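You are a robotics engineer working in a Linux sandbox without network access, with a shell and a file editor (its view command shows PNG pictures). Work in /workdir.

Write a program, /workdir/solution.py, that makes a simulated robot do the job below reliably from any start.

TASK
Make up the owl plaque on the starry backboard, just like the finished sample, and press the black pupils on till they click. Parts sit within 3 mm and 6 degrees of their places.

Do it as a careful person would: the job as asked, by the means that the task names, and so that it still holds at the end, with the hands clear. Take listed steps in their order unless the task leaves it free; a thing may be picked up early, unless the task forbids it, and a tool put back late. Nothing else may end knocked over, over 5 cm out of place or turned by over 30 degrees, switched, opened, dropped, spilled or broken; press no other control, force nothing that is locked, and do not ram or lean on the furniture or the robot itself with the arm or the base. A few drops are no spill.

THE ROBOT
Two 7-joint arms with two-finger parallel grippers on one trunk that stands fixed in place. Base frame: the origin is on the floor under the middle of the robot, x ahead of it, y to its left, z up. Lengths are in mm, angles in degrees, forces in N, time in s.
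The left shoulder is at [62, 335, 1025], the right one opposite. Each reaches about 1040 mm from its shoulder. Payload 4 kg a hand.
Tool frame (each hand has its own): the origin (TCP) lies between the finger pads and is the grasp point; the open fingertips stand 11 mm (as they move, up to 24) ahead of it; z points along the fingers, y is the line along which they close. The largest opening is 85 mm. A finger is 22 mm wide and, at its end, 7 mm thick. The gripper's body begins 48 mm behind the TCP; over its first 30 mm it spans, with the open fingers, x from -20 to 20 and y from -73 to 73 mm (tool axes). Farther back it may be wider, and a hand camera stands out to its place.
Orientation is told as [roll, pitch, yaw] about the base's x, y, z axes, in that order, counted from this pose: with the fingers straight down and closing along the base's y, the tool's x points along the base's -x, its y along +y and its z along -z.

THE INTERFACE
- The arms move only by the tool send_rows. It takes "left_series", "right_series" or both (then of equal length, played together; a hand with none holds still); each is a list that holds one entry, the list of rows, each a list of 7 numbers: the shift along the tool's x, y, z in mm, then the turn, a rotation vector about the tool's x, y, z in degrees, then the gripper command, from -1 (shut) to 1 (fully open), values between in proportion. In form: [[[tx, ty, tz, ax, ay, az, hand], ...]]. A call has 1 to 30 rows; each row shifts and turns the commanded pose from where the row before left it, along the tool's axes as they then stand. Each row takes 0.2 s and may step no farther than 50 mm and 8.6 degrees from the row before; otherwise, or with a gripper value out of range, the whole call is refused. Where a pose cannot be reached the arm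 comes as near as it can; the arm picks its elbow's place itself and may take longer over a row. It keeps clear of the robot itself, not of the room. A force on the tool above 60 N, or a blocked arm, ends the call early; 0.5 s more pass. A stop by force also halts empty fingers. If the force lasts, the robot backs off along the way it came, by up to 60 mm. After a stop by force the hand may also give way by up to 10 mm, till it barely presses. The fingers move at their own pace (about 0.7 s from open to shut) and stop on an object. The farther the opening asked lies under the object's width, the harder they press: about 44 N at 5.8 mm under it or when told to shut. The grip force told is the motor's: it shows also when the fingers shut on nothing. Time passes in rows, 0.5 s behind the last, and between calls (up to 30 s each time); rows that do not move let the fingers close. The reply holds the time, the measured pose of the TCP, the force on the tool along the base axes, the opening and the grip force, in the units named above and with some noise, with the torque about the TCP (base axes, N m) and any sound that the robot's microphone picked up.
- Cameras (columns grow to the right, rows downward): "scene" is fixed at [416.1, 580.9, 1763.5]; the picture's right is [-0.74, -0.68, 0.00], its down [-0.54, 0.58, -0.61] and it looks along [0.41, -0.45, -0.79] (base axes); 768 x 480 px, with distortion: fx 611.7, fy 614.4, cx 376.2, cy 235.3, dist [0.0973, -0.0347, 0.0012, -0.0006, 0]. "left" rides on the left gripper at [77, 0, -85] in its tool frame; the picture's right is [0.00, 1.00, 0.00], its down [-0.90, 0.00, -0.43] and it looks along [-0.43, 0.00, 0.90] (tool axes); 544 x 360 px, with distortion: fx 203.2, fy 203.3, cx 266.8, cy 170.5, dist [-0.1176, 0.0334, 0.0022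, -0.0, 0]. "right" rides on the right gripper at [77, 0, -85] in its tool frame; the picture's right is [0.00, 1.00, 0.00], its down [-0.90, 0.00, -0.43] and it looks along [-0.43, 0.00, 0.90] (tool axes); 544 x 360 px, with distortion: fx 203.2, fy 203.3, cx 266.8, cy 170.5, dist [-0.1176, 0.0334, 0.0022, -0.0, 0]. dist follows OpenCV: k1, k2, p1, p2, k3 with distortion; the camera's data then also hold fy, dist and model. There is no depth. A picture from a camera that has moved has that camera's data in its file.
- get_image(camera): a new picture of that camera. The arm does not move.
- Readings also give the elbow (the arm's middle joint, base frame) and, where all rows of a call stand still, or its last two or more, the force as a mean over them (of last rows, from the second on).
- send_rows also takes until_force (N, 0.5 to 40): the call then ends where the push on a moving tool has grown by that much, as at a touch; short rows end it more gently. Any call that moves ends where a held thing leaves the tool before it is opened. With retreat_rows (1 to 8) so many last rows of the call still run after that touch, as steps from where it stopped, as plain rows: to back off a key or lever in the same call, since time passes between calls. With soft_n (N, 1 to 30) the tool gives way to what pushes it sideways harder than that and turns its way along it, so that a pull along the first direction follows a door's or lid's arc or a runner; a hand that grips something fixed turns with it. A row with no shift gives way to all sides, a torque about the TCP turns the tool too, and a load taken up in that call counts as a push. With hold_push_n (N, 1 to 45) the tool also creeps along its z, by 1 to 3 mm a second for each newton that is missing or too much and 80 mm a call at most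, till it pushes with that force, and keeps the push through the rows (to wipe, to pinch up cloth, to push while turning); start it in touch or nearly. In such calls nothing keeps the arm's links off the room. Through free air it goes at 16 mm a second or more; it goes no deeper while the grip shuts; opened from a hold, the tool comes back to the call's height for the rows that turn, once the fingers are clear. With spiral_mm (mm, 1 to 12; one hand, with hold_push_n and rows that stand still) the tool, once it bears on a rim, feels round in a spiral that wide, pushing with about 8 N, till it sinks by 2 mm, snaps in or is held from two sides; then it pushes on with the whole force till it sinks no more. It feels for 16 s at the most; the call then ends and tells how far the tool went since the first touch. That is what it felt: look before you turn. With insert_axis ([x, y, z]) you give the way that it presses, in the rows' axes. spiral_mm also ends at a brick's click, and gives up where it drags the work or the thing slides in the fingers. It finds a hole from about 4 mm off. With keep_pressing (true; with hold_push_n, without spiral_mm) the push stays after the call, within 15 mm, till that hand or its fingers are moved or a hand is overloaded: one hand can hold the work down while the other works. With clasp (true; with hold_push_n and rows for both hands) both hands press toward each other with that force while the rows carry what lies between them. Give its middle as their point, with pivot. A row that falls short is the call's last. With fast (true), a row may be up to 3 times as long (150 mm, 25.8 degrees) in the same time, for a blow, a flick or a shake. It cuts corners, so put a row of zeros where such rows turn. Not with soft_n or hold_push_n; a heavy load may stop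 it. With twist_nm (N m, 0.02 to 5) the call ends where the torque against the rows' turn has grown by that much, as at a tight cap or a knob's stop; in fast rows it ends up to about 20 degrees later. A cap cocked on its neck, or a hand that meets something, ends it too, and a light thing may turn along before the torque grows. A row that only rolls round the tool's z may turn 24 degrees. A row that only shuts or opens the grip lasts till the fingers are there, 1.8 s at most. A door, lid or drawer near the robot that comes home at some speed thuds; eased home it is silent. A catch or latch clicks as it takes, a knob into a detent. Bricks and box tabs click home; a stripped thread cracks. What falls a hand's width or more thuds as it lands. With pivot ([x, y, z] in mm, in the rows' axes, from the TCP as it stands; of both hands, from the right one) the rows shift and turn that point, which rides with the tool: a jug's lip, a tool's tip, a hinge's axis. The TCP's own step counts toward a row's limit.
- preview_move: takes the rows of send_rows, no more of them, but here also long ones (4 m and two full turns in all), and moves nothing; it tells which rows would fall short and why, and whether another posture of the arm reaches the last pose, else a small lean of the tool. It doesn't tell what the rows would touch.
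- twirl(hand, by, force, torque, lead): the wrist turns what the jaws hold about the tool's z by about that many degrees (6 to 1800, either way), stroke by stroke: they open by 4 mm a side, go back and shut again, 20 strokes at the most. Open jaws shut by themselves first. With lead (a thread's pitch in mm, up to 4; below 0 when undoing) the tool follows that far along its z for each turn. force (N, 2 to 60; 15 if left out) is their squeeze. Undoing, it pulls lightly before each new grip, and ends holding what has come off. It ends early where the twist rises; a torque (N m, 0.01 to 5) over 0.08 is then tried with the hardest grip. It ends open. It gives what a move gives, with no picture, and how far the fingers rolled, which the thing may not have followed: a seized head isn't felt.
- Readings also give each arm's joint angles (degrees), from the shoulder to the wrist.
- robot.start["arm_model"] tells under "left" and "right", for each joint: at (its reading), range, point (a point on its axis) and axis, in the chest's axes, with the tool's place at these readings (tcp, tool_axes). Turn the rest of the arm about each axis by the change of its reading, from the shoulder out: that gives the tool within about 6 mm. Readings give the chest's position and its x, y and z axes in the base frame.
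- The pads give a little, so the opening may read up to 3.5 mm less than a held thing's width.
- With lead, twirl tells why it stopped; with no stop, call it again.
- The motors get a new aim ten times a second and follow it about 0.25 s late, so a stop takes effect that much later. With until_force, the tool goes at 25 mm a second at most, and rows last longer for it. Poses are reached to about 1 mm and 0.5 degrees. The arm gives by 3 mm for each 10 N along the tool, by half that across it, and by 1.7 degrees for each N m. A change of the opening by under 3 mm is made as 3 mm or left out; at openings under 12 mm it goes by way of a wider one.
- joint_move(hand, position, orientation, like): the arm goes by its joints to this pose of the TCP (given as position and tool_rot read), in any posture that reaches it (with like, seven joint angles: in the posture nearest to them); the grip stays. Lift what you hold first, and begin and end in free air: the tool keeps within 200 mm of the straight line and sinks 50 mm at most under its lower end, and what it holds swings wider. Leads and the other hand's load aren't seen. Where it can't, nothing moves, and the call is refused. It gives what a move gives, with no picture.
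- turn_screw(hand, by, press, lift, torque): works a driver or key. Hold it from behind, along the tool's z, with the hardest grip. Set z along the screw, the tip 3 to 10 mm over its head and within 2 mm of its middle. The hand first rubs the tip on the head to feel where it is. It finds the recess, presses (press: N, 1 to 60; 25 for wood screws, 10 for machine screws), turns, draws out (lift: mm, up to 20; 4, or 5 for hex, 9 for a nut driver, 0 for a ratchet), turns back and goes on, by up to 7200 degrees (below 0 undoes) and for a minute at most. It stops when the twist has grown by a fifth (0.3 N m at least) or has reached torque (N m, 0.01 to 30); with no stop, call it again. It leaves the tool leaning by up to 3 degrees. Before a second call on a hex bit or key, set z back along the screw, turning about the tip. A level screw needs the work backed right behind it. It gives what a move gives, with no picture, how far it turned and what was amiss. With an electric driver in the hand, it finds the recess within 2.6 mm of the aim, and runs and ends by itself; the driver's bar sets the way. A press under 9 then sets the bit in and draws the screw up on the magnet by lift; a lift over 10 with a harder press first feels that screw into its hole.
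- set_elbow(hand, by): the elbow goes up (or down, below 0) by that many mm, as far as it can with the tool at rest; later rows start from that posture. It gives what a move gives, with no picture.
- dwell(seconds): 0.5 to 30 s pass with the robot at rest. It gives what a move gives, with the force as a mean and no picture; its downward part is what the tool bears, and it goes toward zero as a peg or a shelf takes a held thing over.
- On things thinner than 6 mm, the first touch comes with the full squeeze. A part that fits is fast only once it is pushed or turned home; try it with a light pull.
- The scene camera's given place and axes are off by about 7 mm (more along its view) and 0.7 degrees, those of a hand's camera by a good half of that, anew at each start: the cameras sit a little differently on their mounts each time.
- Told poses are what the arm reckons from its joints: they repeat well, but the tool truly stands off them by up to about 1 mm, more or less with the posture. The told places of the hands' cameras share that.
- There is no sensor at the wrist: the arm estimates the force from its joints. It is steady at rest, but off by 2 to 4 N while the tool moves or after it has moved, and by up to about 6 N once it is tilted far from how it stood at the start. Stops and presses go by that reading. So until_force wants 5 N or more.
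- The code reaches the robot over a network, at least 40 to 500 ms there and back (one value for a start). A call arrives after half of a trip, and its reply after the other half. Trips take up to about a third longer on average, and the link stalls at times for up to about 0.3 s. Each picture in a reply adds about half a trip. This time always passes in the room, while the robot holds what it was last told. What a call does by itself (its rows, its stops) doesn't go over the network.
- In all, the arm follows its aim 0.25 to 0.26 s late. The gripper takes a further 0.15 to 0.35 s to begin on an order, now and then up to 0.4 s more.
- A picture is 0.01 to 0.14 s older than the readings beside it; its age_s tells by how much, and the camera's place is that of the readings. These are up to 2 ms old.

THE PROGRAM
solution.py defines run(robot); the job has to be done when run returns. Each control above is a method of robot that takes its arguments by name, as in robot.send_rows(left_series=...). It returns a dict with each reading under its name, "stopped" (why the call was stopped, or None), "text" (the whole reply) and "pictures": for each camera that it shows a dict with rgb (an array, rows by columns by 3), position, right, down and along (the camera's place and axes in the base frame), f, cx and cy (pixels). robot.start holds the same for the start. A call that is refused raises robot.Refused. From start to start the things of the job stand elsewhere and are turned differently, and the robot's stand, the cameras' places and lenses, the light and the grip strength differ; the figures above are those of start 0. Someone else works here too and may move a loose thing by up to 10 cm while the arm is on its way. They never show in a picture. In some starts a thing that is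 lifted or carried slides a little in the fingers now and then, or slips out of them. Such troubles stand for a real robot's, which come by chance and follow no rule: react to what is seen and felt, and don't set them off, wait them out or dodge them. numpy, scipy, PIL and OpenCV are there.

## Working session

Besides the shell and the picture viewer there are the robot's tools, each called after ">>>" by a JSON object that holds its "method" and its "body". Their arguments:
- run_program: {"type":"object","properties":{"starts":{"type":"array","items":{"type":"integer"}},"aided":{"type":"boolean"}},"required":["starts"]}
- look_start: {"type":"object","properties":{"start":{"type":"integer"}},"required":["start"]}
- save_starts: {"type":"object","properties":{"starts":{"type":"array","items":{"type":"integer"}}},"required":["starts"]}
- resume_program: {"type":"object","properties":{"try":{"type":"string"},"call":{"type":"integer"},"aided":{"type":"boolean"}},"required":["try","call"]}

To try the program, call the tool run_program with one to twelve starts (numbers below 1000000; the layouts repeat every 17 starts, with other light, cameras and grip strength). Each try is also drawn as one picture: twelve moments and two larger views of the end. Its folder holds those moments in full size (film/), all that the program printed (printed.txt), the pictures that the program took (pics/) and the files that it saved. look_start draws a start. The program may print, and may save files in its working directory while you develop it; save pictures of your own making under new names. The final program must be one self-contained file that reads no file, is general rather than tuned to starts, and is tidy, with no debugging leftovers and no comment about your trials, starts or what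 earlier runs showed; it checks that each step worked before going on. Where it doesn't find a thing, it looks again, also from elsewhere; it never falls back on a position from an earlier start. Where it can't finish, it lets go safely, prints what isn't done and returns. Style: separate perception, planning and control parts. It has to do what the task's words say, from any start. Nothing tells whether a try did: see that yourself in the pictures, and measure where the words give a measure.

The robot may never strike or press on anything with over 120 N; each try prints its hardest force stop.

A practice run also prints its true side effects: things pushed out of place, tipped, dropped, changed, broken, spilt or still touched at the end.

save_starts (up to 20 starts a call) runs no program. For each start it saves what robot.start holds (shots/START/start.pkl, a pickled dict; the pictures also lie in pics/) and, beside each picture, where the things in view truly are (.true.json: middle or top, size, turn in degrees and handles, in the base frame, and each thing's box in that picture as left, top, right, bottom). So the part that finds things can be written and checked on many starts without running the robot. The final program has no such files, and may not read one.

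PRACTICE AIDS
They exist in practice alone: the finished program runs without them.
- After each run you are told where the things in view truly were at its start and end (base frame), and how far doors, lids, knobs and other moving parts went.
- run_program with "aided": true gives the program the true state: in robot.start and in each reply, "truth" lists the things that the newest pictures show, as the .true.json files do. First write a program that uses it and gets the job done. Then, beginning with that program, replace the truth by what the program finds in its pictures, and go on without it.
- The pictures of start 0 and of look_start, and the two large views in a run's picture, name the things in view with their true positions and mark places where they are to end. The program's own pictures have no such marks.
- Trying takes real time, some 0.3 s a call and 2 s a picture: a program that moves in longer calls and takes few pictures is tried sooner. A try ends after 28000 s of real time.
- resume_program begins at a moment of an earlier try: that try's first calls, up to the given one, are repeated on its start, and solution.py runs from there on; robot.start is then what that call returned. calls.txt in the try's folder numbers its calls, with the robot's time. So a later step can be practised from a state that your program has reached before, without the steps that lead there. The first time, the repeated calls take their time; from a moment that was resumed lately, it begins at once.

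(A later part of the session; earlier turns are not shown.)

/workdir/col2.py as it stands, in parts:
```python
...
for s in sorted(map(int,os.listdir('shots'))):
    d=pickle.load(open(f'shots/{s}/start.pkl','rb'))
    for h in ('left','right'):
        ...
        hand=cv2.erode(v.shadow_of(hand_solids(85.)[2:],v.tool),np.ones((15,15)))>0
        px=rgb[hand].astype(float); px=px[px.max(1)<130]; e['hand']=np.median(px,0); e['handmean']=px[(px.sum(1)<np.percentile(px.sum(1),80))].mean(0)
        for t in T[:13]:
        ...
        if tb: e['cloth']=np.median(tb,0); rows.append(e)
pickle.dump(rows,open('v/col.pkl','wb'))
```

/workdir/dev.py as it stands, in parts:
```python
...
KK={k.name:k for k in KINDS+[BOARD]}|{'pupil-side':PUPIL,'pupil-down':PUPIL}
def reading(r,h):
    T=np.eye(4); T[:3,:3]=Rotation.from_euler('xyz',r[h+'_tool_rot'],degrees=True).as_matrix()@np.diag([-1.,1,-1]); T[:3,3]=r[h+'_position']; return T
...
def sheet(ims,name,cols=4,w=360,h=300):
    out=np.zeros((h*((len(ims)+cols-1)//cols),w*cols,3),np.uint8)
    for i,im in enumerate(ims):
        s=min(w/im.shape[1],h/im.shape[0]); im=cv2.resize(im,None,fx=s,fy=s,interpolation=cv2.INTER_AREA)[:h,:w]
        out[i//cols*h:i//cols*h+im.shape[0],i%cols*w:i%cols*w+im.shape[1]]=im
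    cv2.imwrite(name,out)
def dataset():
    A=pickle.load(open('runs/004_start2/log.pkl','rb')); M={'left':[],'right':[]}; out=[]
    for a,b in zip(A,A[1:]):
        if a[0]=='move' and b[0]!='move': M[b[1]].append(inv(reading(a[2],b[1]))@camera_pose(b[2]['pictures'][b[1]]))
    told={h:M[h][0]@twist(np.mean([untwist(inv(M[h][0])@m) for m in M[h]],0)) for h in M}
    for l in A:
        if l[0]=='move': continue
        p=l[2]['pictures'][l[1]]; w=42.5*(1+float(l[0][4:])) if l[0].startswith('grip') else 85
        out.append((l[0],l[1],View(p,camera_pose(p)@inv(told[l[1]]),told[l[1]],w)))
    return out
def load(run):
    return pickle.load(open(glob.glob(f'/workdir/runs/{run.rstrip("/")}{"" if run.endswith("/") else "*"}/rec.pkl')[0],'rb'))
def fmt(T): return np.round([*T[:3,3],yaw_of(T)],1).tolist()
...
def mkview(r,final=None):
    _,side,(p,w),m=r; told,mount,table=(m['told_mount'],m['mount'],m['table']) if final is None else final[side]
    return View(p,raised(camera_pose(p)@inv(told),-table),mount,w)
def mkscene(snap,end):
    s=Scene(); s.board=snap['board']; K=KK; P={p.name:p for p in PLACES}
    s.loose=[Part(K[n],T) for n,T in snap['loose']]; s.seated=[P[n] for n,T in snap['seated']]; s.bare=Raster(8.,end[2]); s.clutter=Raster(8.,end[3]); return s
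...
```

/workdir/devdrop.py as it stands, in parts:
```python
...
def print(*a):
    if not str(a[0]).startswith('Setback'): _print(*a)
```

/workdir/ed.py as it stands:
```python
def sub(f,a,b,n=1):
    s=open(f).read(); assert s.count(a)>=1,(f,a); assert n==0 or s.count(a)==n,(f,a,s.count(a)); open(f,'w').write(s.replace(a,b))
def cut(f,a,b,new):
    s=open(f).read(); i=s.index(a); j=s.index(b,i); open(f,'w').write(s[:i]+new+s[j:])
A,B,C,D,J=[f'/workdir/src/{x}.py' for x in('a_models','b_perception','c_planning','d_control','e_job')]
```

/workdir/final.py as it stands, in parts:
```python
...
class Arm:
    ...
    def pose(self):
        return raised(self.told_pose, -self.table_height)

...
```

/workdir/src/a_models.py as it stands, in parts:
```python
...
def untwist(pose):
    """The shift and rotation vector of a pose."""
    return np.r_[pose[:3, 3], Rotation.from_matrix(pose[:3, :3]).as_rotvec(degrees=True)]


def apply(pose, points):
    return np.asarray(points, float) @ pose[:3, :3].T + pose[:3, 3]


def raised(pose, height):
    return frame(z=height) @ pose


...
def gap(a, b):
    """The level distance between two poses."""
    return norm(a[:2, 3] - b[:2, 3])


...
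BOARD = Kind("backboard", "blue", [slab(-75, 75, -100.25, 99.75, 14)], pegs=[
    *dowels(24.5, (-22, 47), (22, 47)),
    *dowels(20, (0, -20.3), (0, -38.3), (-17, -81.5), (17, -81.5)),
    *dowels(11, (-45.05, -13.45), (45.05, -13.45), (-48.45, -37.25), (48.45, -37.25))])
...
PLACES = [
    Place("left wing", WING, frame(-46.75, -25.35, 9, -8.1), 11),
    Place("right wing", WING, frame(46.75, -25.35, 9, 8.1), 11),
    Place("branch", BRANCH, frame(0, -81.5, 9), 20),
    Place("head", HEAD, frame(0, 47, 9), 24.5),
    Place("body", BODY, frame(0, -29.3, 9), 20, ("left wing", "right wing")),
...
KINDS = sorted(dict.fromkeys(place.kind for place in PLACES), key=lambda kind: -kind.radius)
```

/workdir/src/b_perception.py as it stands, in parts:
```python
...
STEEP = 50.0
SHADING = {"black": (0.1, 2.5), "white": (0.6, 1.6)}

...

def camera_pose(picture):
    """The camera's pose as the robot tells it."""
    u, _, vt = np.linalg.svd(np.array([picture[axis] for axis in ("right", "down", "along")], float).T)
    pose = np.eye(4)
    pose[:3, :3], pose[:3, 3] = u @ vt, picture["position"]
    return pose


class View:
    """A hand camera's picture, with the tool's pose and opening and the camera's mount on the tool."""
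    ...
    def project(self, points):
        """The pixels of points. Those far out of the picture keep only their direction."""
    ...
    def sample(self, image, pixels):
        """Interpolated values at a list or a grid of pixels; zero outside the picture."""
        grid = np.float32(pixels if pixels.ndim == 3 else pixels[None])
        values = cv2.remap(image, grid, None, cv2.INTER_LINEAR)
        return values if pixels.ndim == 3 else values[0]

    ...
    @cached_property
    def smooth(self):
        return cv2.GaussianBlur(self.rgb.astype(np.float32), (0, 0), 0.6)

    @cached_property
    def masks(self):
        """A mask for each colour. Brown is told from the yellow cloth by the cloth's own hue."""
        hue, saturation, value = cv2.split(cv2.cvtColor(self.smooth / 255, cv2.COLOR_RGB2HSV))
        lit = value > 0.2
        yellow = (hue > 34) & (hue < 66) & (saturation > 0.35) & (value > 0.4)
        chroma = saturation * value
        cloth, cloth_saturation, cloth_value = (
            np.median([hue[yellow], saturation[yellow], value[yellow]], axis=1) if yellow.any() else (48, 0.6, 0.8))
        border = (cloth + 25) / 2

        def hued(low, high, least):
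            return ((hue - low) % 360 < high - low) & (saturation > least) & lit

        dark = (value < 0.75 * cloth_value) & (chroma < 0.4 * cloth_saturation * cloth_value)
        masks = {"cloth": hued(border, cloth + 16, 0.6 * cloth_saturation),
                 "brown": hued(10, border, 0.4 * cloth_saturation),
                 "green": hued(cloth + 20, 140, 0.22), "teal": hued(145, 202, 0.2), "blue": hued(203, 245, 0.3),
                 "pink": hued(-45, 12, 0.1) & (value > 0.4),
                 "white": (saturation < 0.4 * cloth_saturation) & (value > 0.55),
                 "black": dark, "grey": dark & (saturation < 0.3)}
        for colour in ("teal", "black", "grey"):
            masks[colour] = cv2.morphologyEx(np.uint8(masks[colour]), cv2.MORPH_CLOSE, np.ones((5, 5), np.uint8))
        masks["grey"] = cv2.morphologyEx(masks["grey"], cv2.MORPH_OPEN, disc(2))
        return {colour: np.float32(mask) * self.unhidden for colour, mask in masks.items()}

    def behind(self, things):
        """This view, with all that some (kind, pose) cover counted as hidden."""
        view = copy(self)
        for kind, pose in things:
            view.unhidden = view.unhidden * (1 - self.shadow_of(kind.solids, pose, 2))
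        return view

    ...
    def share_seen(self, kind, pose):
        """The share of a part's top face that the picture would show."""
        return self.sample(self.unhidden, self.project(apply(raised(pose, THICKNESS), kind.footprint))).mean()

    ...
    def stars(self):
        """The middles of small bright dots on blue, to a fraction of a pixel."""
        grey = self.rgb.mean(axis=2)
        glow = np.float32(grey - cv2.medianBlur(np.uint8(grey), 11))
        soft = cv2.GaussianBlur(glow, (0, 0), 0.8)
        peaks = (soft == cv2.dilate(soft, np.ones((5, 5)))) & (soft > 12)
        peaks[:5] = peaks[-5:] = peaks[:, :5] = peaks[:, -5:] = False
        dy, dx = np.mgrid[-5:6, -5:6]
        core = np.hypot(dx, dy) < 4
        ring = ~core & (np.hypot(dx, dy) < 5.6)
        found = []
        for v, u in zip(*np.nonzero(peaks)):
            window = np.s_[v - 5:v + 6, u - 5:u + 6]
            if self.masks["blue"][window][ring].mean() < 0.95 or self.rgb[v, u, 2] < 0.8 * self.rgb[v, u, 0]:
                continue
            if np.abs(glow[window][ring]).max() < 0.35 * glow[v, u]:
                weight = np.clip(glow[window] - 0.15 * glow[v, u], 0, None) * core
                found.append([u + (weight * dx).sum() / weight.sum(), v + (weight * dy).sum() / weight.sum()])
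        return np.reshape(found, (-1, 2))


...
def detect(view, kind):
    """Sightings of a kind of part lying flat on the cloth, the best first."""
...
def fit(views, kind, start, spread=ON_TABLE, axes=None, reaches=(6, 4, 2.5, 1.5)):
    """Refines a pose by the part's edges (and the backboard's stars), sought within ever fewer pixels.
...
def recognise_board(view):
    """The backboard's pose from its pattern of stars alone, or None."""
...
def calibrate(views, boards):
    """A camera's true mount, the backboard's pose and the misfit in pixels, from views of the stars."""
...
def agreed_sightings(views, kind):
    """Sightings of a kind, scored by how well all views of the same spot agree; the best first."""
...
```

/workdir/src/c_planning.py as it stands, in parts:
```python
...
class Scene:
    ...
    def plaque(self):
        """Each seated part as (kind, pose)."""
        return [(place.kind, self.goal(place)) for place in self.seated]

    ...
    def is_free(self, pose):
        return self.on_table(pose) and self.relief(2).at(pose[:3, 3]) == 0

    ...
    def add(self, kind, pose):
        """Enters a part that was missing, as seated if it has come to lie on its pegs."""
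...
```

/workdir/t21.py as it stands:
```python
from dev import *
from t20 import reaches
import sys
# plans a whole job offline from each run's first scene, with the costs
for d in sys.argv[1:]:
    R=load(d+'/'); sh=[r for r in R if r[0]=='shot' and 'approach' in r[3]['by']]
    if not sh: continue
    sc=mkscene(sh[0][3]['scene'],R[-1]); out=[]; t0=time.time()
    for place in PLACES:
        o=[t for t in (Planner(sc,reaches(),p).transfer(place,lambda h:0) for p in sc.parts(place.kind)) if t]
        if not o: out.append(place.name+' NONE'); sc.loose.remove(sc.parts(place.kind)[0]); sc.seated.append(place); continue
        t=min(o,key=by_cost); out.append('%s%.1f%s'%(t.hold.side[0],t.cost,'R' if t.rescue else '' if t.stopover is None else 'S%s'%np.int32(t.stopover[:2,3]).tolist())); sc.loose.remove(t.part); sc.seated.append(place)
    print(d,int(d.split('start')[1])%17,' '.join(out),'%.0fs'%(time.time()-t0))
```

```bash
cd /workdir && python3 t21.py 014_start{9,11,13,14} 012_start{10,12} 2>&1 | cut -c1-260
cat > t22.py <<'P'
"""perception under other brightness and casts"""
from dev import *
import sys
def alter(rgb,gain,lift=0):
    return np.uint8(np.clip(rgb*np.array(gain)*(1-lift)+255*lift,0,255))
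def variants(R):
    V={}
    for h in('left','right'):
        sh=[r for r in R if r[0]=='shot' and r[1]==h][:6]; c=[]
        for r in sh:
            v=mkview(r); c.append(np.median(v.rgb[v.masks['cloth']>0],0))
        c=np.median(c,0); ref=np.array([205,177,81.])
        V[h]={'same':((1,1,1),0),'darkwarm':(ref/c*.58*[1.08,1,.88],0),'darkcool':(ref/c*.58*[.9,1,1.14],0),'brightwarm':(ref/c*1.3*[1.1,1,.88],.12),'brightcool':(ref/c*1.3*[.92,1,1.14],.12)}
    return V
res={}
for run in sys.argv[1:]:
    R=load(run+'/'); V=variants(R); end=R[-1][4]
    for name in V['left']:
        def mk(r,final=None):
            p,w=r[2]; return mkview((r[0],r[1],({**p,'rgb':alter(p['rgb'],*V[r[1]][name])},w),r[3]),final)
        shot=None; o=res.setdefault(name,{})
        sv=[mk(r,end) for r in R if r[0]=='shot' and 'survey' in r[3]['by']][:12]
        first=[r for r in R if r[0]=='shot' and 'approach' in r[3]['by']][0][3]['scene']
        for k in KINDS+[BOARD]:
            S=agreed_sightings(sv,k); want=[T for n,T in first['loose'] if n==k.name] or [first['board']]
            if k is BOARD: want=[S[0].pose] if S and gap(S[0].pose,want[0])<110 else want
            sc=mkscene(first,R[-1]); sc.loose=[p for p in sc.loose if p.kind.radius>k.radius]
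            S=[s for s in S if k is BOARD or sc.is_free(s.pose)]
            good=[max([s.score for s in S if gap(s.pose,T)<15],default=0) for T in want]; ghost=max([s.score for s in S if all(gap(s.pose,T)>15 for T in want)],default=0)
            o.setdefault('survey '+k.name,[]).append((min(good),run)); o.setdefault('margin '+k.name,[]).append((min(good)-ghost,run))
        for i,r in enumerate(R):
            if r[0]=='shot':
                shot=r; v=mk(r)
                if 'calibrate' in r[3]['by']: o.setdefault('stars',[]).append((len(v.stars),run,i))
                if 'approach' in r[3]['by']:
                    n,T=min(r[3]['scene']['loose'],key=lambda e:gap(e[1],r[3]['pose'])); S=[s.score for s in detect(v,KK[n]) if gap(s.pose,T)<15]
                    o.setdefault('detect '+n,[]).append((max(S,default=0),run,i))
            if r[0]=='fit' and r[1] in('see_grip','check_grip') and r[5]>.5:
                s=fit([v],KK[r[2]],r[3],*r[6]); o.setdefault('grip '+r[2],[]).append((s.score,run,i)); 
                if r[6][0]!=SLID if (SLID:=(4,0.3,2,0.5,6,1)) else 0: o.setdefault('shift',[]).append((-gap(s.pose,r[4]),run,i))
            if r[0]=='fit' and r[1]=='track_board' and 'verify' in shot[3]['by']:
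                sc=mkscene(shot[3]['scene'],R[-1]); s=fit([v.behind(sc.plaque())],BOARD,r[3],*r[6]); o.setdefault('board',[]).append((s.score,run,i)); o.setdefault('bshift',[]).append((-gap(s.pose,r[4]),run,i))
                pl=sc.seated[-1]; g=s.pose@pl.pose; S=max(fit([v],pl.kind.plugged,raised(g,h),(0.4,0.4,4,1.5,1.5,2)).score for h in np.arange(0,pl.peg_length-1,6)); o.setdefault('seated '+pl.kind.name,[]).append((S,run,i))
pickle.dump(res,open('v/res.pkl','wb'))
for key in res['same']:
    print('%-17s'%key,' '.join('%s %5.2f'%(n[:1]+n[-4:],min(res[n][key])[0]) for n in res), min(min(res[n][key]) for n in res)[1:])
P
time python3 t22.py 020_start{100,101,104,105,106,107} 2>&1 | cut -c1-200
```

```text
014_start9 9 r0.7 l6.8S[634, 296] r0.3 r4.1 l3.6 r0.0 r0.7 r0.6 r1.2 r3.0 r1.2 l3.0 1s
014_start11 11 l0.0 l1.3 l0.1 r0.0 l2.2 r0.1 r0.2 r0.0 r0.1 r0.4 r0.0 l0.6 0s
014_start13 13 l0.5 r3.7 l0.0 r0.1 l2.4 r0.7 l1.2 l0.0 r0.0 l0.2 l0.0 r0.7 0s
014_start14 14 l0.0 r0.1 l0.0 r0.5 l2.5 r0.1 l0.0 r0.4 r0.0 l0.3 l0.0 r0.1 0s
012_start10 10 l0.1 r0.0 l0.2 r0.8 l2.2 r0.0 l0.3 r5.1 r0.4 l0.7 l0.3 r0.3 0s
012_start12 12 l0.0 l0.4 l0.4 l0.9 l2.3 r0.8 l0.0 l1.0 l0.2 l0.3 l0.2 l1.4 0s
survey branch     ssame  0.85 dwarm  0.80 dcool  0.84 bwarm  0.63 bcool  0.85 ('020_start107',)
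margin branch     ssame  0.85 dwarm  0.80 dcool  0.84 bwarm  0.63 bcool  0.85 ('020_start107',)
survey head       ssame  0.92 dwarm  0.80 dcool  0.78 bwarm  0.80 bcool  0.92 ('020_start100',)
margin head       ssame  0.60 dwarm  0.55 dcool  0.54 bwarm  0.29 bcool  0.66 ('020_start104',)
survey body       ssame  0.94 dwarm  0.86 dcool  0.86 bwarm  0.81 bcool  0.95 ('020_start107',)
margin body       ssame  0.69 dwarm  0.72 dcool  0.69 bwarm  0.49 bcool  0.66 ('020_start101',)
survey wing       ssame  0.76 dwarm  0.55 dcool  0.79 bwarm  0.53 bcool  0.79 ('020_start107',)
margin wing       ssame  0.64 dwarm  0.55 dcool  0.72 bwarm  0.53 bcool  0.74 ('020_start107',)
survey feet       ssame  0.84 dwarm  0.79 dcool  0.78 bwarm  0.59 bcool  0.82 ('020_start101',)
margin feet       ssame  0.55 dwarm  0.63 dcool  0.59 bwarm  0.39 bcool  0.48 ('020_start105',)
survey heart      ssame  0.69 dwarm  0.19 dcool  0.02 bwarm  0.00 bcool  0.29 ('020_start100',)
margin heart      ssame  0.69 dwarm  0.19 dcool  0.02 bwarm  0.00 bcool  0.29 ('020_start100',)
survey eye disc   ssame  0.81 dwarm  0.00 dcool  0.00 bwarm  0.79 bcool  0.74 ('020_start107',)
margin eye disc   ssame  0.65 dwarm  0.00 dcool  0.00 bwarm  0.66 bcool  0.54 ('020_start107',)
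survey beak       ssame  0.77 dwarm  0.66 dcool  0.61 bwarm  0.64 bcool  0.75 ('020_start107',)
margin beak       ssame  0.48 dwarm  0.24 dcool  0.42 bwarm  0.13 bcool  0.50 ('020_start100',)
survey pupil      ssame  0.75 dwarm  0.72 dcool  0.80 bwarm  0.57 bcool  0.78 ('020_start107',)
margin pupil      ssame  0.57 dwarm  0.56 dcool  0.69 bwarm  0.40 bcool  0.66 ('020_start104',)
survey backboard  ssame  0.84 dwarm  0.22 dcool  0.86 bwarm  0.00 bcool  0.83 ('020_start100',)
margin backboard  ssame  0.80 dwarm  0.22 dcool  0.86 bwarm  0.00 bcool  0.80 ('020_start100',)
stars             ssame 27.00 dwarm  0.00 dcool 28.00 bwarm  0.00 bcool 29.00 ('020_start100', 36)
detect wing       ssame  0.83 dwarm  0.72 dcool  0.82 bwarm  0.76 bcool  0.86 ('020_start101', 62)
grip wing         ssame  0.75 dwarm  0.85 dcool  0.87 bwarm  0.75 bcool  0.77 ('020_start101', 72)
shift             ssame -0.00 dwarm -2.57 dcool -2.57 bwarm -0.10 bcool -0.14 ('020_start106', 406)
board             ssame  0.88 dwarm  0.00 dcool  0.90 bwarm  0.00 bcool  0.90 ('020_start100', 120)
bshift            ssame -0.00 dwarm -1.17 dcool -0.16 bwarm -1.67 bcool -0.05 ('020_start106', 473)
seated wing       ssame  1.00 dwarm  1.00 dcool  1.00 bwarm  1.00 bcool  1.00 ('020_start100', 87)
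detect branch     ssame  0.82 dwarm  0.79 dcool  0.79 bwarm  0.78 bcool  0.84 ('020_start107', 138)
grip branch       ssame  0.90 dwarm  0.95 dcool  0.94 bwarm  0.91 bcool  0.90 ('020_start101', 154)
seated branch     ssame  0.96 dwarm  0.96 dcool  0.96 bwarm  0.96 bcool  0.98 ('020_start107', 165)
detect head       ssame  0.91 dwarm  0.66 dcool  0.65 bwarm  0.64 bcool  0.91 ('020_start100', 157)
grip head         ssame  0.94 dwarm  0.80 dcool  0.81 bwarm  0.95 bcool  0.94 ('020_start100', 164)
seated head       ssame  0.99 dwarm  0.99 dcool  0.99 bwarm  0.99 bcool  0.99 ('020_start104', 195)
detect body       ssame  0.94 dwarm  0.82 dcool  0.81 bwarm  0.91 bcool  0.96 ('020_start107', 203)
grip body         ssame  0.88 dwarm  0.84 dcool  0.85 bwarm  0.87 bcool  0.89 ('020_start100', 203)
seated body       ssame  0.99 dwarm  0.84 dcool  0.98 bwarm  0.97 bcool  0.99 ('020_start107', 233)
detect feet       ssame  0.88 dwarm  0.83 dcool  0.78 bwarm  0.13 bcool  0.88 ('020_start105', 239)
grip feet         ssame  0.89 dwarm  0.83 dcool  0.84 bwarm  0.83 bcool  0.90 ('020_start100', 253)
seated feet       ssame  0.97 dwarm  0.83 dcool  0.73 bwarm  0.69 bcool  0.97 ('020_start107', 279)
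detect heart      ssame  0.76 dwarm  0.00 dcool  0.00 bwarm  0.00 bcool  0.60 ('020_start100', 275)
grip heart        ssame  0.87 dwarm  0.82 dcool  0.00 bwarm  0.86 bcool  0.90 ('020_start104', 289)
seated heart      ssame  0.98 dwarm  0.00 dcool  0.98 bwarm  0.00 bcool  0.98 ('020_start100', 304)
detect beak       ssame  0.94 dwarm  0.89 dcool  0.87 bwarm  0.50 bcool  0.93 ('020_start104', 312)
grip beak         ssame  0.58 dwarm  0.76 dcool  0.76 bwarm  0.52 bcool  0.83 ('020_start105', 320)
seated beak       ssame  1.00 dwarm  1.00 dcool  1.00 bwarm  0.98 bcool  1.00 ('020_start101', 356)
detect eye disc   ssame  0.86 dwarm  0.00 dcool  0.00 bwarm  0.67 bcool  0.86 ('020_start100', 347)
grip eye disc     ssame  0.78 dwarm  0.00 dcool  0.00 bwarm  0.74 bcool  0.70 ('020_start100', 353)
seated eye disc   ssame  0.72 dwarm  0.00 dcool  0.00 bwarm  0.71 bcool  0.68 ('020_start101', 386)
detect pupil      ssame  0.84 dwarm  0.83 dcool  0.85 bwarm  0.46 bcool  0.83 ('020_start104', 467)
grip pupil        ssame  0.79 dwarm  0.80 dcool  0.75 bwarm  0.80 bcool  0.80 ('020_start104', 479)
seated pupil      ssame  0.98 dwarm  1.00 dcool  1.00 bwarm  1.00 bcool  1.00 ('020_start105', 458)
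real	8m49.467s
user	8m44.073s
sys	0m7.916s
```

```bash
cd /workdir && cat > col4.py <<'P'
from dev import *
import os
rows=[]
def clothstats(v):
    h,s,val=cv2.split(cv2.cvtColor(v.smooth/255,cv2.COLOR_RGB2HSV)); y=(h>34)&(h<66)&(s>.35)&(val>.3); u=y&(val<.97)
    return (np.median(v.smooth[y],0),np.median(v.smooth[u],0),u.sum()/y.sum()) if u.sum()>50 else None
seen=set()
for d in sorted(glob.glob('runs/0[12]*'),reverse=True):
    st=int(d.split('start')[1])
    if st in seen or not os.path.exists(d+'/rec.pkl'): continue
    try: R=load(d[5:]+'/')
    except Exception: continue
    if R[-1][0]!='end' or len(R[-1])<5: continue
    seen.add(st); n=0
    for i,r in enumerate(R[:520]):
        if r[0]=='shot':
            try: v=mkview(r,R[-1][4])
            except Exception: break
            c=clothstats(v); items=[]
            if c is None: continue
            sc=r[3]['scene']
            if 'survey' in r[3]['by'] and st!=107:
                f=[x for x in R if x[0]=='shot' and 'approach' in x[3]['by']]
                if f: items=[(KK[n],T,'far') for n,T in f[0][3]['scene']['loose'] if gap(T,v.camera)<300]
            if 'calibrate' in r[3]['by']: items=[(BOARD,sc['board'],'cal')]
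            if 'approach' in r[3]['by'] and sc['loose']:
                n_,T=min(sc['loose'],key=lambda e:gap(e[1],r[3]['pose'])); items=[(KK[n_],T,'near')]
            if 'verify' in r[3]['by'] and sc['seated']:
                n_,T=sc['seated'][-1]; items=[([p for p in PLACES if p.name==n_][0].kind,sc['board']@T,'seated')]
        elif r[0]=='fit' and r[1] in('see_grip','check_grip') and r[5]>.7 and c is not None: items=[(KK[r[2]],r[4],'held')]
        else: continue
        for k,T,how in items:
            if v.share_seen(k,T)<.7: continue
            px=v.project(apply(raised(T,9),k.footprint*.75)); px=px[v.sample(v.unhidden,px)>.99]
            if len(px)>5: rows.append(dict(id=(st,v is not None and i),kind=k.name,how=how,cloth=c,px=v.sample(v.smooth,px)[::1+len(px)//60]))
print(len(seen),len(rows)); pickle.dump(rows,open('v/col4.pkl','wb'))
P
time python3 col4.py; cat > col5.py <<'P'
import pickle,numpy as np,cv2,collections
np.set_printoptions(suppress=True,linewidth=200)
rows=pickle.load(open('v/col4.pkl','rb'))
def show(name,f):
    print('==',name); D=collections.defaultdict(list)
    for e in rows: D[e['kind']].append(np.median(f(e),0))
    for n,c in D.items():
        c=np.array(c,np.float32); hsv=cv2.cvtColor(c[None]/255,cv2.COLOR_RGB2HSV)[0]; hsv[:,0]=np.where(hsv[:,0]>300,hsv[:,0]-360,hsv[:,0]); q=[.5,3,50,97,99.5]
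        print('%-10s'%n,len(c),'H',np.round(np.percentile(hsv[:,0],q)),'S',np.round(np.percentile(hsv[:,1],q),2),'V',np.round(np.percentile(hsv[:,2],q),2))
show('raw',lambda e:e['px'])
ref=np.array([205,177,81.])
def bal(e):
    g=ref/e['cloth'][1]; return np.minimum(e['px']*g,255*g.min())
show('cloth',bal)
c=np.array([e['cloth'][1] for e in rows]); print(np.percentile(c[:,0]/c[:,1],[0,2,50,98,100]),np.percentile(c[:,2]/c[:,1],[0,2,50,98,100]),np.percentile(c[:,0],[0,2,50,98,100]))
P
python3 col5.py
```

```text
29 3439
== raw
backboard  276 H [210. 215. 219. 222. 222.] S [0.26 0.27 0.44 0.52 0.55] V [0.4  0.44 0.55 0.71 0.81]
branch     254 H [ 87.  89.  96. 106. 110.] S [0.36 0.4  0.46 0.51 0.55] V [0.34 0.37 0.54 0.74 0.8 ]
body       315 H [22. 22. 24. 28. 29.] S [0.42 0.44 0.53 0.62 0.63] V [0.4  0.45 0.62 0.81 0.88]
wing       549 H [164. 166. 175. 184. 188.] S [0.35 0.39 0.48 0.56 0.59] V [0.25 0.31 0.57 0.77 0.83]
heart      303 H [-28. -18.  -5.   2.   4.] S [0.18 0.24 0.33 0.4  0.42] V [0.46 0.54 0.85 1.   1.  ]
eye disc   523 H [  7.  32.  44. 147. 212.] S [0.   0.   0.08 0.18 0.21] V [0.47 0.55 0.91 1.   1.  ]
pupil      412 H [-38.  -4.  40. 245. 275.] S [0.01 0.02 0.14 0.36 0.41] V [0.05 0.07 0.25 0.37 0.41]
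head       280 H [22. 22. 25. 27. 29.] S [0.43 0.46 0.55 0.62 0.65] V [0.38 0.42 0.61 0.84 0.88]
feet       249 H [19. 20. 23. 27. 29.] S [0.61 0.63 0.71 0.78 0.8 ] V [0.42 0.49 0.81 0.99 1.  ]
beak       278 H [16. 18. 24. 28. 30.] S [0.47 0.55 0.71 0.8  0.88] V [0.2  0.24 0.76 0.98 0.99]
== cloth
backboard  276 H [208. 213. 217. 219. 220.] S [0.33 0.38 0.44 0.48 0.49] V [0.45 0.47 0.54 0.7  0.74]
branch     254 H [ 89.  91.  96.  99. 100.] S [0.37 0.42 0.46 0.51 0.53] V [0.36 0.41 0.56 0.66 0.69]
body       315 H [23. 23. 25. 27. 28.] S [0.45 0.48 0.54 0.59 0.62] V [0.42 0.48 0.64 0.72 0.82]
wing       549 H [165. 168. 174. 178. 179.] S [0.36 0.39 0.48 0.54 0.56] V [0.28 0.34 0.59 0.7  0.76]
heart      303 H [-12.  -9.  -4.   3.  10.] S [0.12 0.23 0.34 0.37 0.41] V [0.51 0.58 0.86 0.98 1.03]
eye disc   523 H [ 33.  39.  45. 106. 180.] S [0.   0.   0.09 0.15 0.17] V [0.5  0.57 0.9  1.02 1.07]
pupil      412 H [-30.  -2.  40.  71. 275.] S [0.01 0.02 0.14 0.34 0.4 ] V [0.05 0.07 0.26 0.36 0.38]
head       280 H [23. 24. 25. 27. 27.] S [0.49 0.51 0.56 0.62 0.65] V [0.4  0.47 0.62 0.78 0.85]
feet       249 H [20. 20. 23. 29. 32.] S [0.62 0.65 0.71 0.77 0.8 ] V [0.48 0.53 0.82 0.94 0.96]
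beak       278 H [18. 19. 24. 29. 32.] S [0.49 0.57 0.71 0.81 0.89] V [0.22 0.26 0.78 0.92 0.97]
[1.03828752 1.05619967 1.15637851 1.23333002 1.31910241] [0.41997248 0.42877796 0.46186113 0.51240324 0.53224289] [147.61170959 169.64816223 203.13731384 235.65935059 240.18952942]
real	0m19.880s
user	0m18.304s
sys	0m1.400s
```

```bash
cd /workdir && python3 - <<'P'
from ed import *
sub(B,'''SHADING = {''','''CLOTH_COLOUR = np.float32([205, 177, 81])
SHADING = {''')
sub(B,'''def camera_pose(picture):''','''def hsv(image):
    return cv2.split(cv2.cvtColor(image / 255, cv2.COLOR_RGB2HSV))


def yellowish(image):
    hue, saturation, value = hsv(image)
    return (hue > 34) & (hue < 66) & (saturation > 0.35) & (value > 0.3)


def camera_pose(picture):''')
cut(B,'''    def smooth(self):''','''        for colour in ("teal", "black", "grey"):''','''    def smooth(self):
        """The picture, slightly blurred, with each channel scaled till the cloth has its usual colour."""
        blurred = cv2.GaussianBlur(self.rgb.astype(np.float32), (0, 0), 0.6)
        cloth = blurred[yellowish(blurred) & (blurred.max(axis=2) < 248)]
        return blurred * (CLOTH_COLOUR / np.median(cloth, axis=0)) if len(cloth) > 500 else blurred

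    @cached_property
    def masks(self):
        """A mask for each colour. Glare shifts both brown and yellow, so the cloth's own hue parts them."""
        hue, saturation, value = hsv(self.smooth)
        cloth = np.median(np.r_[hue[yellowish(self.smooth)], 47])
        border = (cloth + 25) / 2

        def hued(low, high, least):
            return ((hue - low) % 360 < high - low) & (saturation > least) & (value > 0.17)

        dark = (value < 0.6) & (saturation * value < 0.19)
        masks = {"cloth": hued(border, cloth + 16, 0.35), "brown": hued(12, border, 0.24),
                 "green": hued(cloth + 20, 140, 0.22), "teal": hued(145, 200, 0.2), "blue": hued(200, 255, 0.2),
                 "pink": hued(-50, 14, 0.09) & (value > 0.38), "white": (saturation < 0.24) & (value > 0.45),
                 "black": dark, "grey": dark & (saturation < 0.3)}
''')
sub(B,'''            if self.masks["blue"][window][ring].mean() < 0.95 or self.rgb[v, u, 2] < 0.8 * self.rgb[v, u, 0]:
''','''            red, _, blue = self.smooth[v, u]
            if self.masks["blue"][window][ring].mean() < 0.95 or blue < 0.8 * red:
''')
P
cp v/res.pkl v/res_old.pkl
(python3 t22.py 020_start{100,101,104,105,106,107} > v/t22.txt 2>&1 &) ; python3 - <<'P'
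from dev import *
R=load('020_start111/')
for h in('left','right'):
  for a in (0,4,8):
    V=[mkview(r) for r in R if r[0]=='shot' and 'calibrate' in str(r[3]['by']) and r[1]==h][a:a+4]
    B=[recognise_board(v) for v in V]; m0=V[0].mount
    m,b,e=calibrate(V,B); print(h,[len(v.stars) for v in V],np.round(untwist(inv(m0)@m),2),fmt(b),round(e,2))
    if h=='left': ml=m
    elif a==0: mr=m
sv=[mkview(r) for r in R if r[0]=='shot' and 'survey' in r[3]['by']][:12]
for v,r in zip(sv,[r for r in R if r[0]=='shot' and 'survey' in r[3]['by']]): v.mount=ml if r[1]=='left' else mr
for k in [BOARD]+KINDS: print(k.name,[(fmt(s.pose),round(float(s.score),2)) for s in agreed_sightings(sv,k)[:3]])
COL={'cloth':(80,180,200),'brown':(40,80,150),'green':(60,160,60),'teal':(170,170,0),'blue':(200,60,0),'pink':(200,120,255),'black':(70,70,70),'white':(255,255,255)}
ims=[]
for v in (sv[1],sv[4],sv[7]):
    m=np.zeros_like(v.rgb)
    for c,x in COL.items(): m[v.masks[c]>0]=x
    ims+=[v.rgb[...,::-1],np.uint8(np.clip(v.smooth,0,255))[...,::-1],m]
sheet(ims,'v/a.png',cols=3,w=544,h=360)
P
```

```text
left [32, 36, 35, 32] [-0.31 -1.04 -4.65 -0.42 -0.07  0.09] [713.5, -65.6, 0.0, -87.9] 0.24
left [32, 36, 35, 31] [-0.47 -0.6  -4.52 -0.32 -0.07  0.3 ] [713.5, -65.8, 0.0, -88.0] 0.25
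left [33, 36, 34, 33] [-0.26 -1.1  -4.74 -0.4  -0.07  0.21] [713.7, -65.9, 0.0, -88.0] 0.24
right [32, 35, 33, 36] [-2.12 -0.34  2.69 -0.16 -0.16 -0.09] [712.8, -66.0, 0.0, -87.9] 0.15
right [34, 35, 34, 34] [-0.   -0.45  0.09 -0.1  -0.03 -0.  ] [712.9, -66.1, 0.0, -87.9] 0.12
right [32, 35, 33, 36] [ 0.23 -0.05 -0.18 -0.01 -0.04 -0.01] [713.0, -66.0, 0.0, -87.9] 0.11
backboard [([713.2, -66.2, 0.0, -87.9], 0.91)]
branch [([606.0, 75.1, 0.0, 11.2], 0.79)]
head [([736.4, -251.3, 0.0, -84.8], 0.94), ([744.9, 116.8, 0.0, -102.3], 0.16), ([732.8, 89.7, 0.0, 85.1], 0.1)]
body [([736.5, 102.2, 0.0, 12.8], 0.93), ([732.9, -266.1, 0.0, 38.5], 0.18), ([1010.5, -267.1, 0.0, 164.3], 0.18)]
wing [([613.2, 316.6, 0.0, 62.3], 0.8), ([632.4, -240.1, 0.0, 174.7], 0.74), ([876.5, -361.1, 0.0, 65.8], 0.1)]
feet [([616.9, -466.2, 0.0, 117.9], 0.9), ([788.1, -489.2, 0.0, 89.6], 0.21), ([1016.4, -262.6, 0.0, 96.4], 0.18)]
heart [([581.1, 171.0, 0.0, 29.5], 0.73)]
eye disc [([651.9, 196.6, 0.0, 0.2], 0.95), ([638.8, -332.8, 0.0, -0.0], 0.89), ([578.9, 179.3, 0.0, 0.1], 0.03)]
beak [([582.0, -233.4, 0.0, -33.3], 0.88), ([608.6, -452.4, 0.0, -117.6], 0.47), ([903.9, -864.7, 0.0, 134.0], 0.38)]
pupil [([761.9, -367.3, 0.0, 3.3], 0.71), ([692.2, 270.1, 0.0, 0.7], 0.65), ([995.1, -357.8, 0.0, -3.0], 0.21)]
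```

View /workdir/v/a.png

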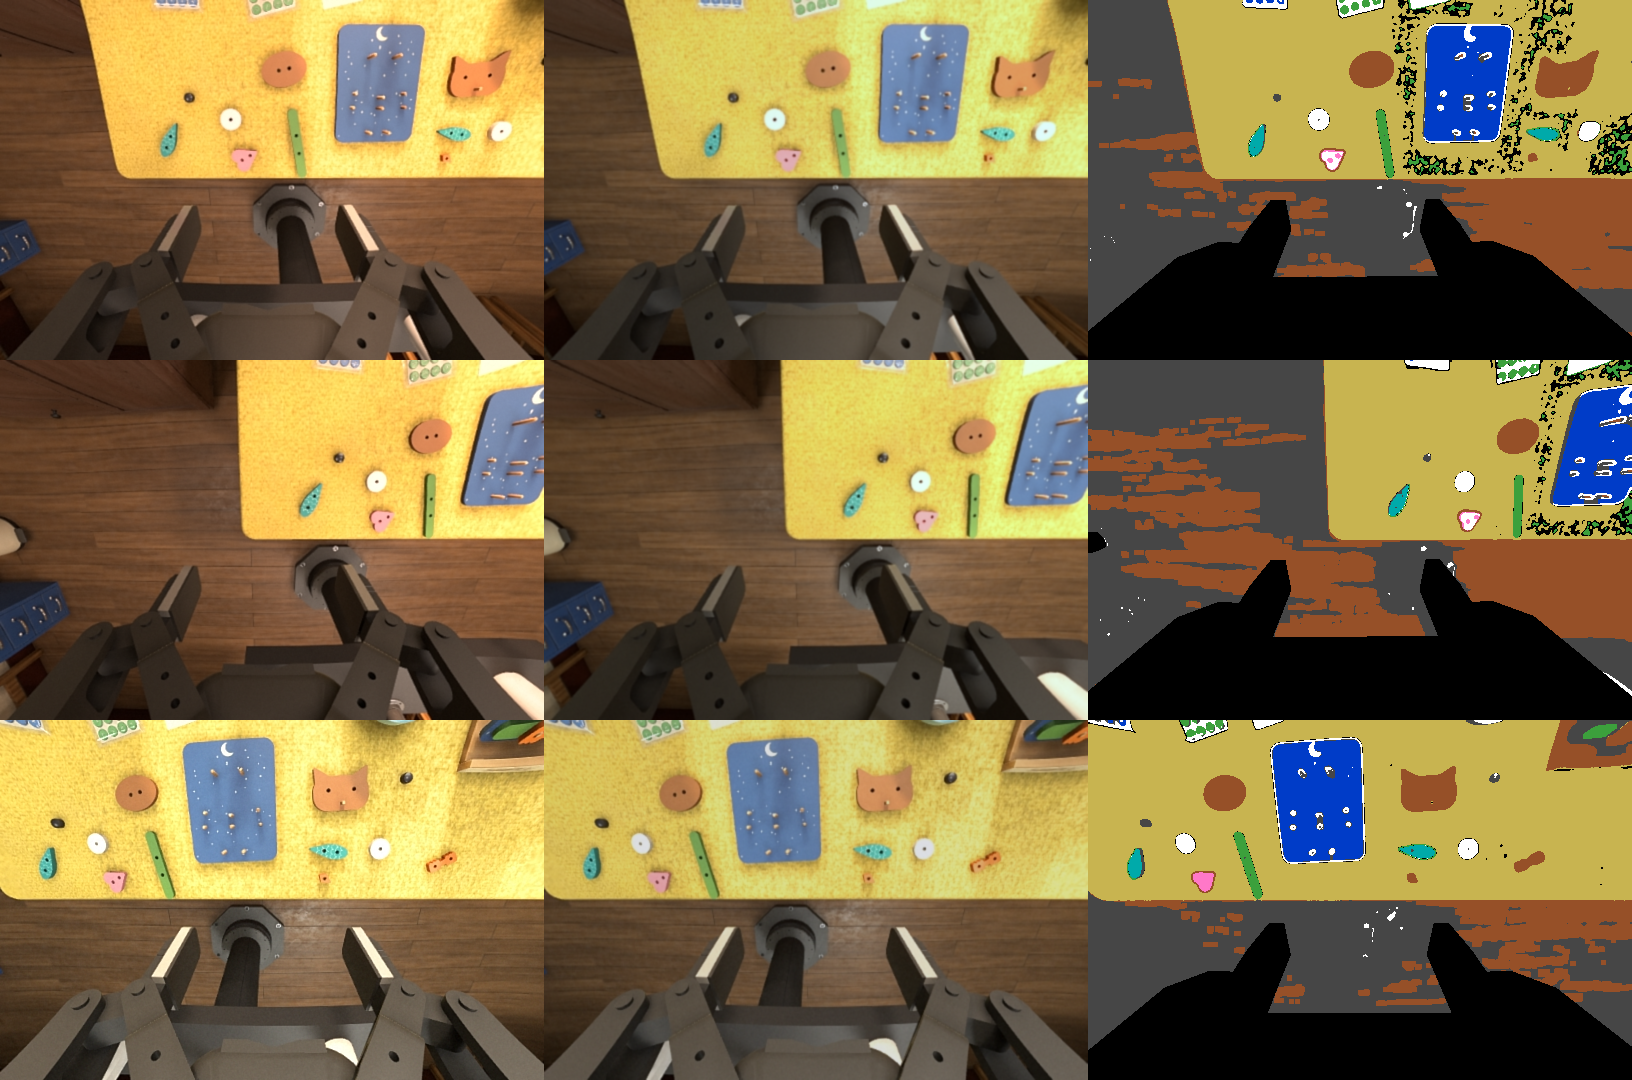

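```bash
cd /workdir && pkill -f t22.py; python3 - <<'P'
from ed import *
cut(B,'''    def smooth(self):''','''    @cached_property
    def masks''','''    def smooth(self):
        """The picture, slightly blurred, and balanced so that the cloth has its usual colour.

        Burnt-out pixels keep their hue, as their channels are no longer in proportion.
        """
        blurred = cv2.GaussianBlur(self.rgb.astype(np.float32), (0, 0), 0.6)
        burnt = np.clip((blurred.max(axis=2, keepdims=True) - 235) / 20, 0, 1)
        cloth = blurred[yellowish(blurred) & (burnt[..., 0] < 0.6)]
        gains = CLOTH_COLOUR / (np.median(cloth, axis=0) if len(cloth) > 500 else CLOTH_COLOUR)
        return blurred * (gains + burnt * (gains.mean() - gains))

''')
sub(B,'''        cloth = np.median(np.r_[hue[yellowish(self.smooth)], 47])
        border = (cloth + 25) / 2
''','''        border = (np.median(np.r_[hue[yellowish(self.smooth)], 47]) + 25) / 2
''')
sub(B,'hued(border, cloth + 16, 0.35)','hued(border, 67, 0.33)')
sub(B,'hued(cloth + 20, 140, 0.22)','hued(70, 140, 0.22)')
P
(python3 t22.py 020_start{100,101,104,105,106,107} > v/t22.txt 2>&1 &) ; cat > t23.py <<'P'
from dev import *
COL={'cloth':(80,180,200),'brown':(40,80,150),'green':(60,160,60),'teal':(170,170,0),'blue':(200,60,0),'white':(255,255,255),'pink':(200,120,255),'black':(70,70,70)}
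rows=pickle.load(open('v/col.pkl','rb'))
key=lambda f:sorted(rows,key=f)
ids=[e['id'] for e in key(lambda e:e['cloth'].sum())[:2]+key(lambda e:-e['cloth'].sum())[:4]+key(lambda e:e['cloth'][0]/e['cloth'][1])[-2:]+key(lambda e:e['handmean'][0]/e['handmean'][2])[:2]]
ims=[]
for s,h in ids:
    d=pickle.load(open(f'shots/{s}/start.pkl','rb')); p=d['pictures'][h]; tool=reading(d,h); v=View(p,raised(tool,-760),inv(tool)@camera_pose(p),85.)
    m=np.zeros_like(v.rgb)
    for c,x in COL.items(): m[v.masks[c]>0]=x
    im=v.rgb[...,::-1].copy(); cv2.putText(im,f'{s} {h}',(4,24),0,.8,(255,255,255),2); ims+=[im[:250],m[:250]]
sheet(ims,'v/a.png',cols=4,w=450,h=207); print(ids)
P
python3 t23.py
```

```text
[(233, 'right'), (245, 'left'), (111, 'left'), (238, 'left'), (261, 'left'), (219, 'left'), (29, 'right'), (45, 'right'), (55, 'right'), (1, 'right')]
```

View /workdir/v/a.png

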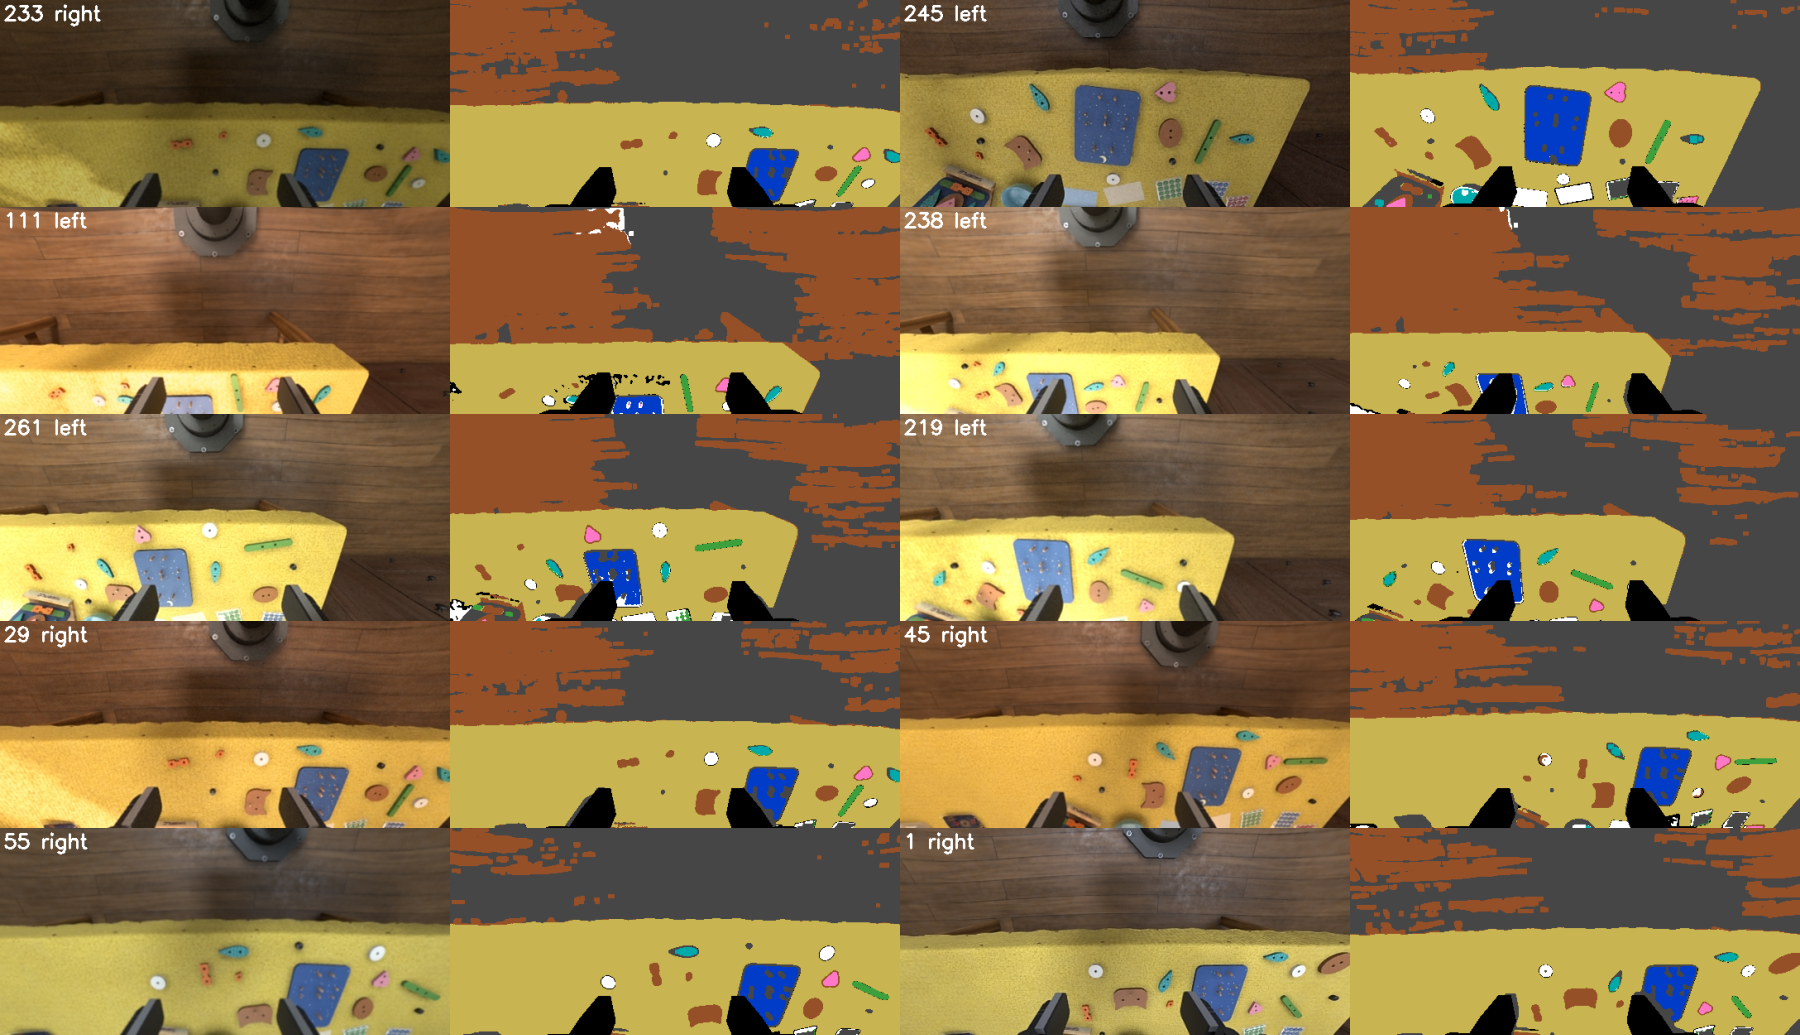

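```bash
cd /workdir && pkill -f t22.py; python3 - <<'P'
from ed import *
cut(B,'''    def smooth(self):''','''        def hued(''','''    def smooth(self):
        """The picture, slightly blurred, and balanced so that the cloth has its usual colour.

        Red burns out first, so the other channels are cut off where it is.
        """
        blurred = cv2.GaussianBlur(self.rgb.astype(np.float32), (0, 0), 0.6)
        cloth = blurred[yellowish(blurred) & (blurred.max(axis=2) < 248)]
        gains = CLOTH_COLOUR / (np.median(cloth, axis=0) if len(cloth) > 500 else CLOTH_COLOUR)
        return np.minimum(blurred * gains, 255 * gains[0])

    @cached_property
    def masks(self):
        """A mask for each colour. Glare shifts both brown and yellow, so the cloth's own hue parts them."""
        hue, saturation, value = hsv(self.smooth)
        yellow = yellowish(self.smooth)
        border = (np.median(np.r_[hue[yellow], 47]) + 25) / 2
        palest = 0.55 * np.median(np.r_[saturation[yellow], 0.6])

''')
sub(B,'hued(border, 67, 0.33)','hued(border, 67, palest)')
P
(python3 t22.py 020_start{100,101,104,105,106,107} > v/t22.txt 2>&1 &) ; python3 t23.py
```

```text
[(233, 'right'), (245, 'left'), (111, 'left'), (238, 'left'), (261, 'left'), (219, 'left'), (29, 'right'), (45, 'right'), (55, 'right'), (1, 'right')]
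```

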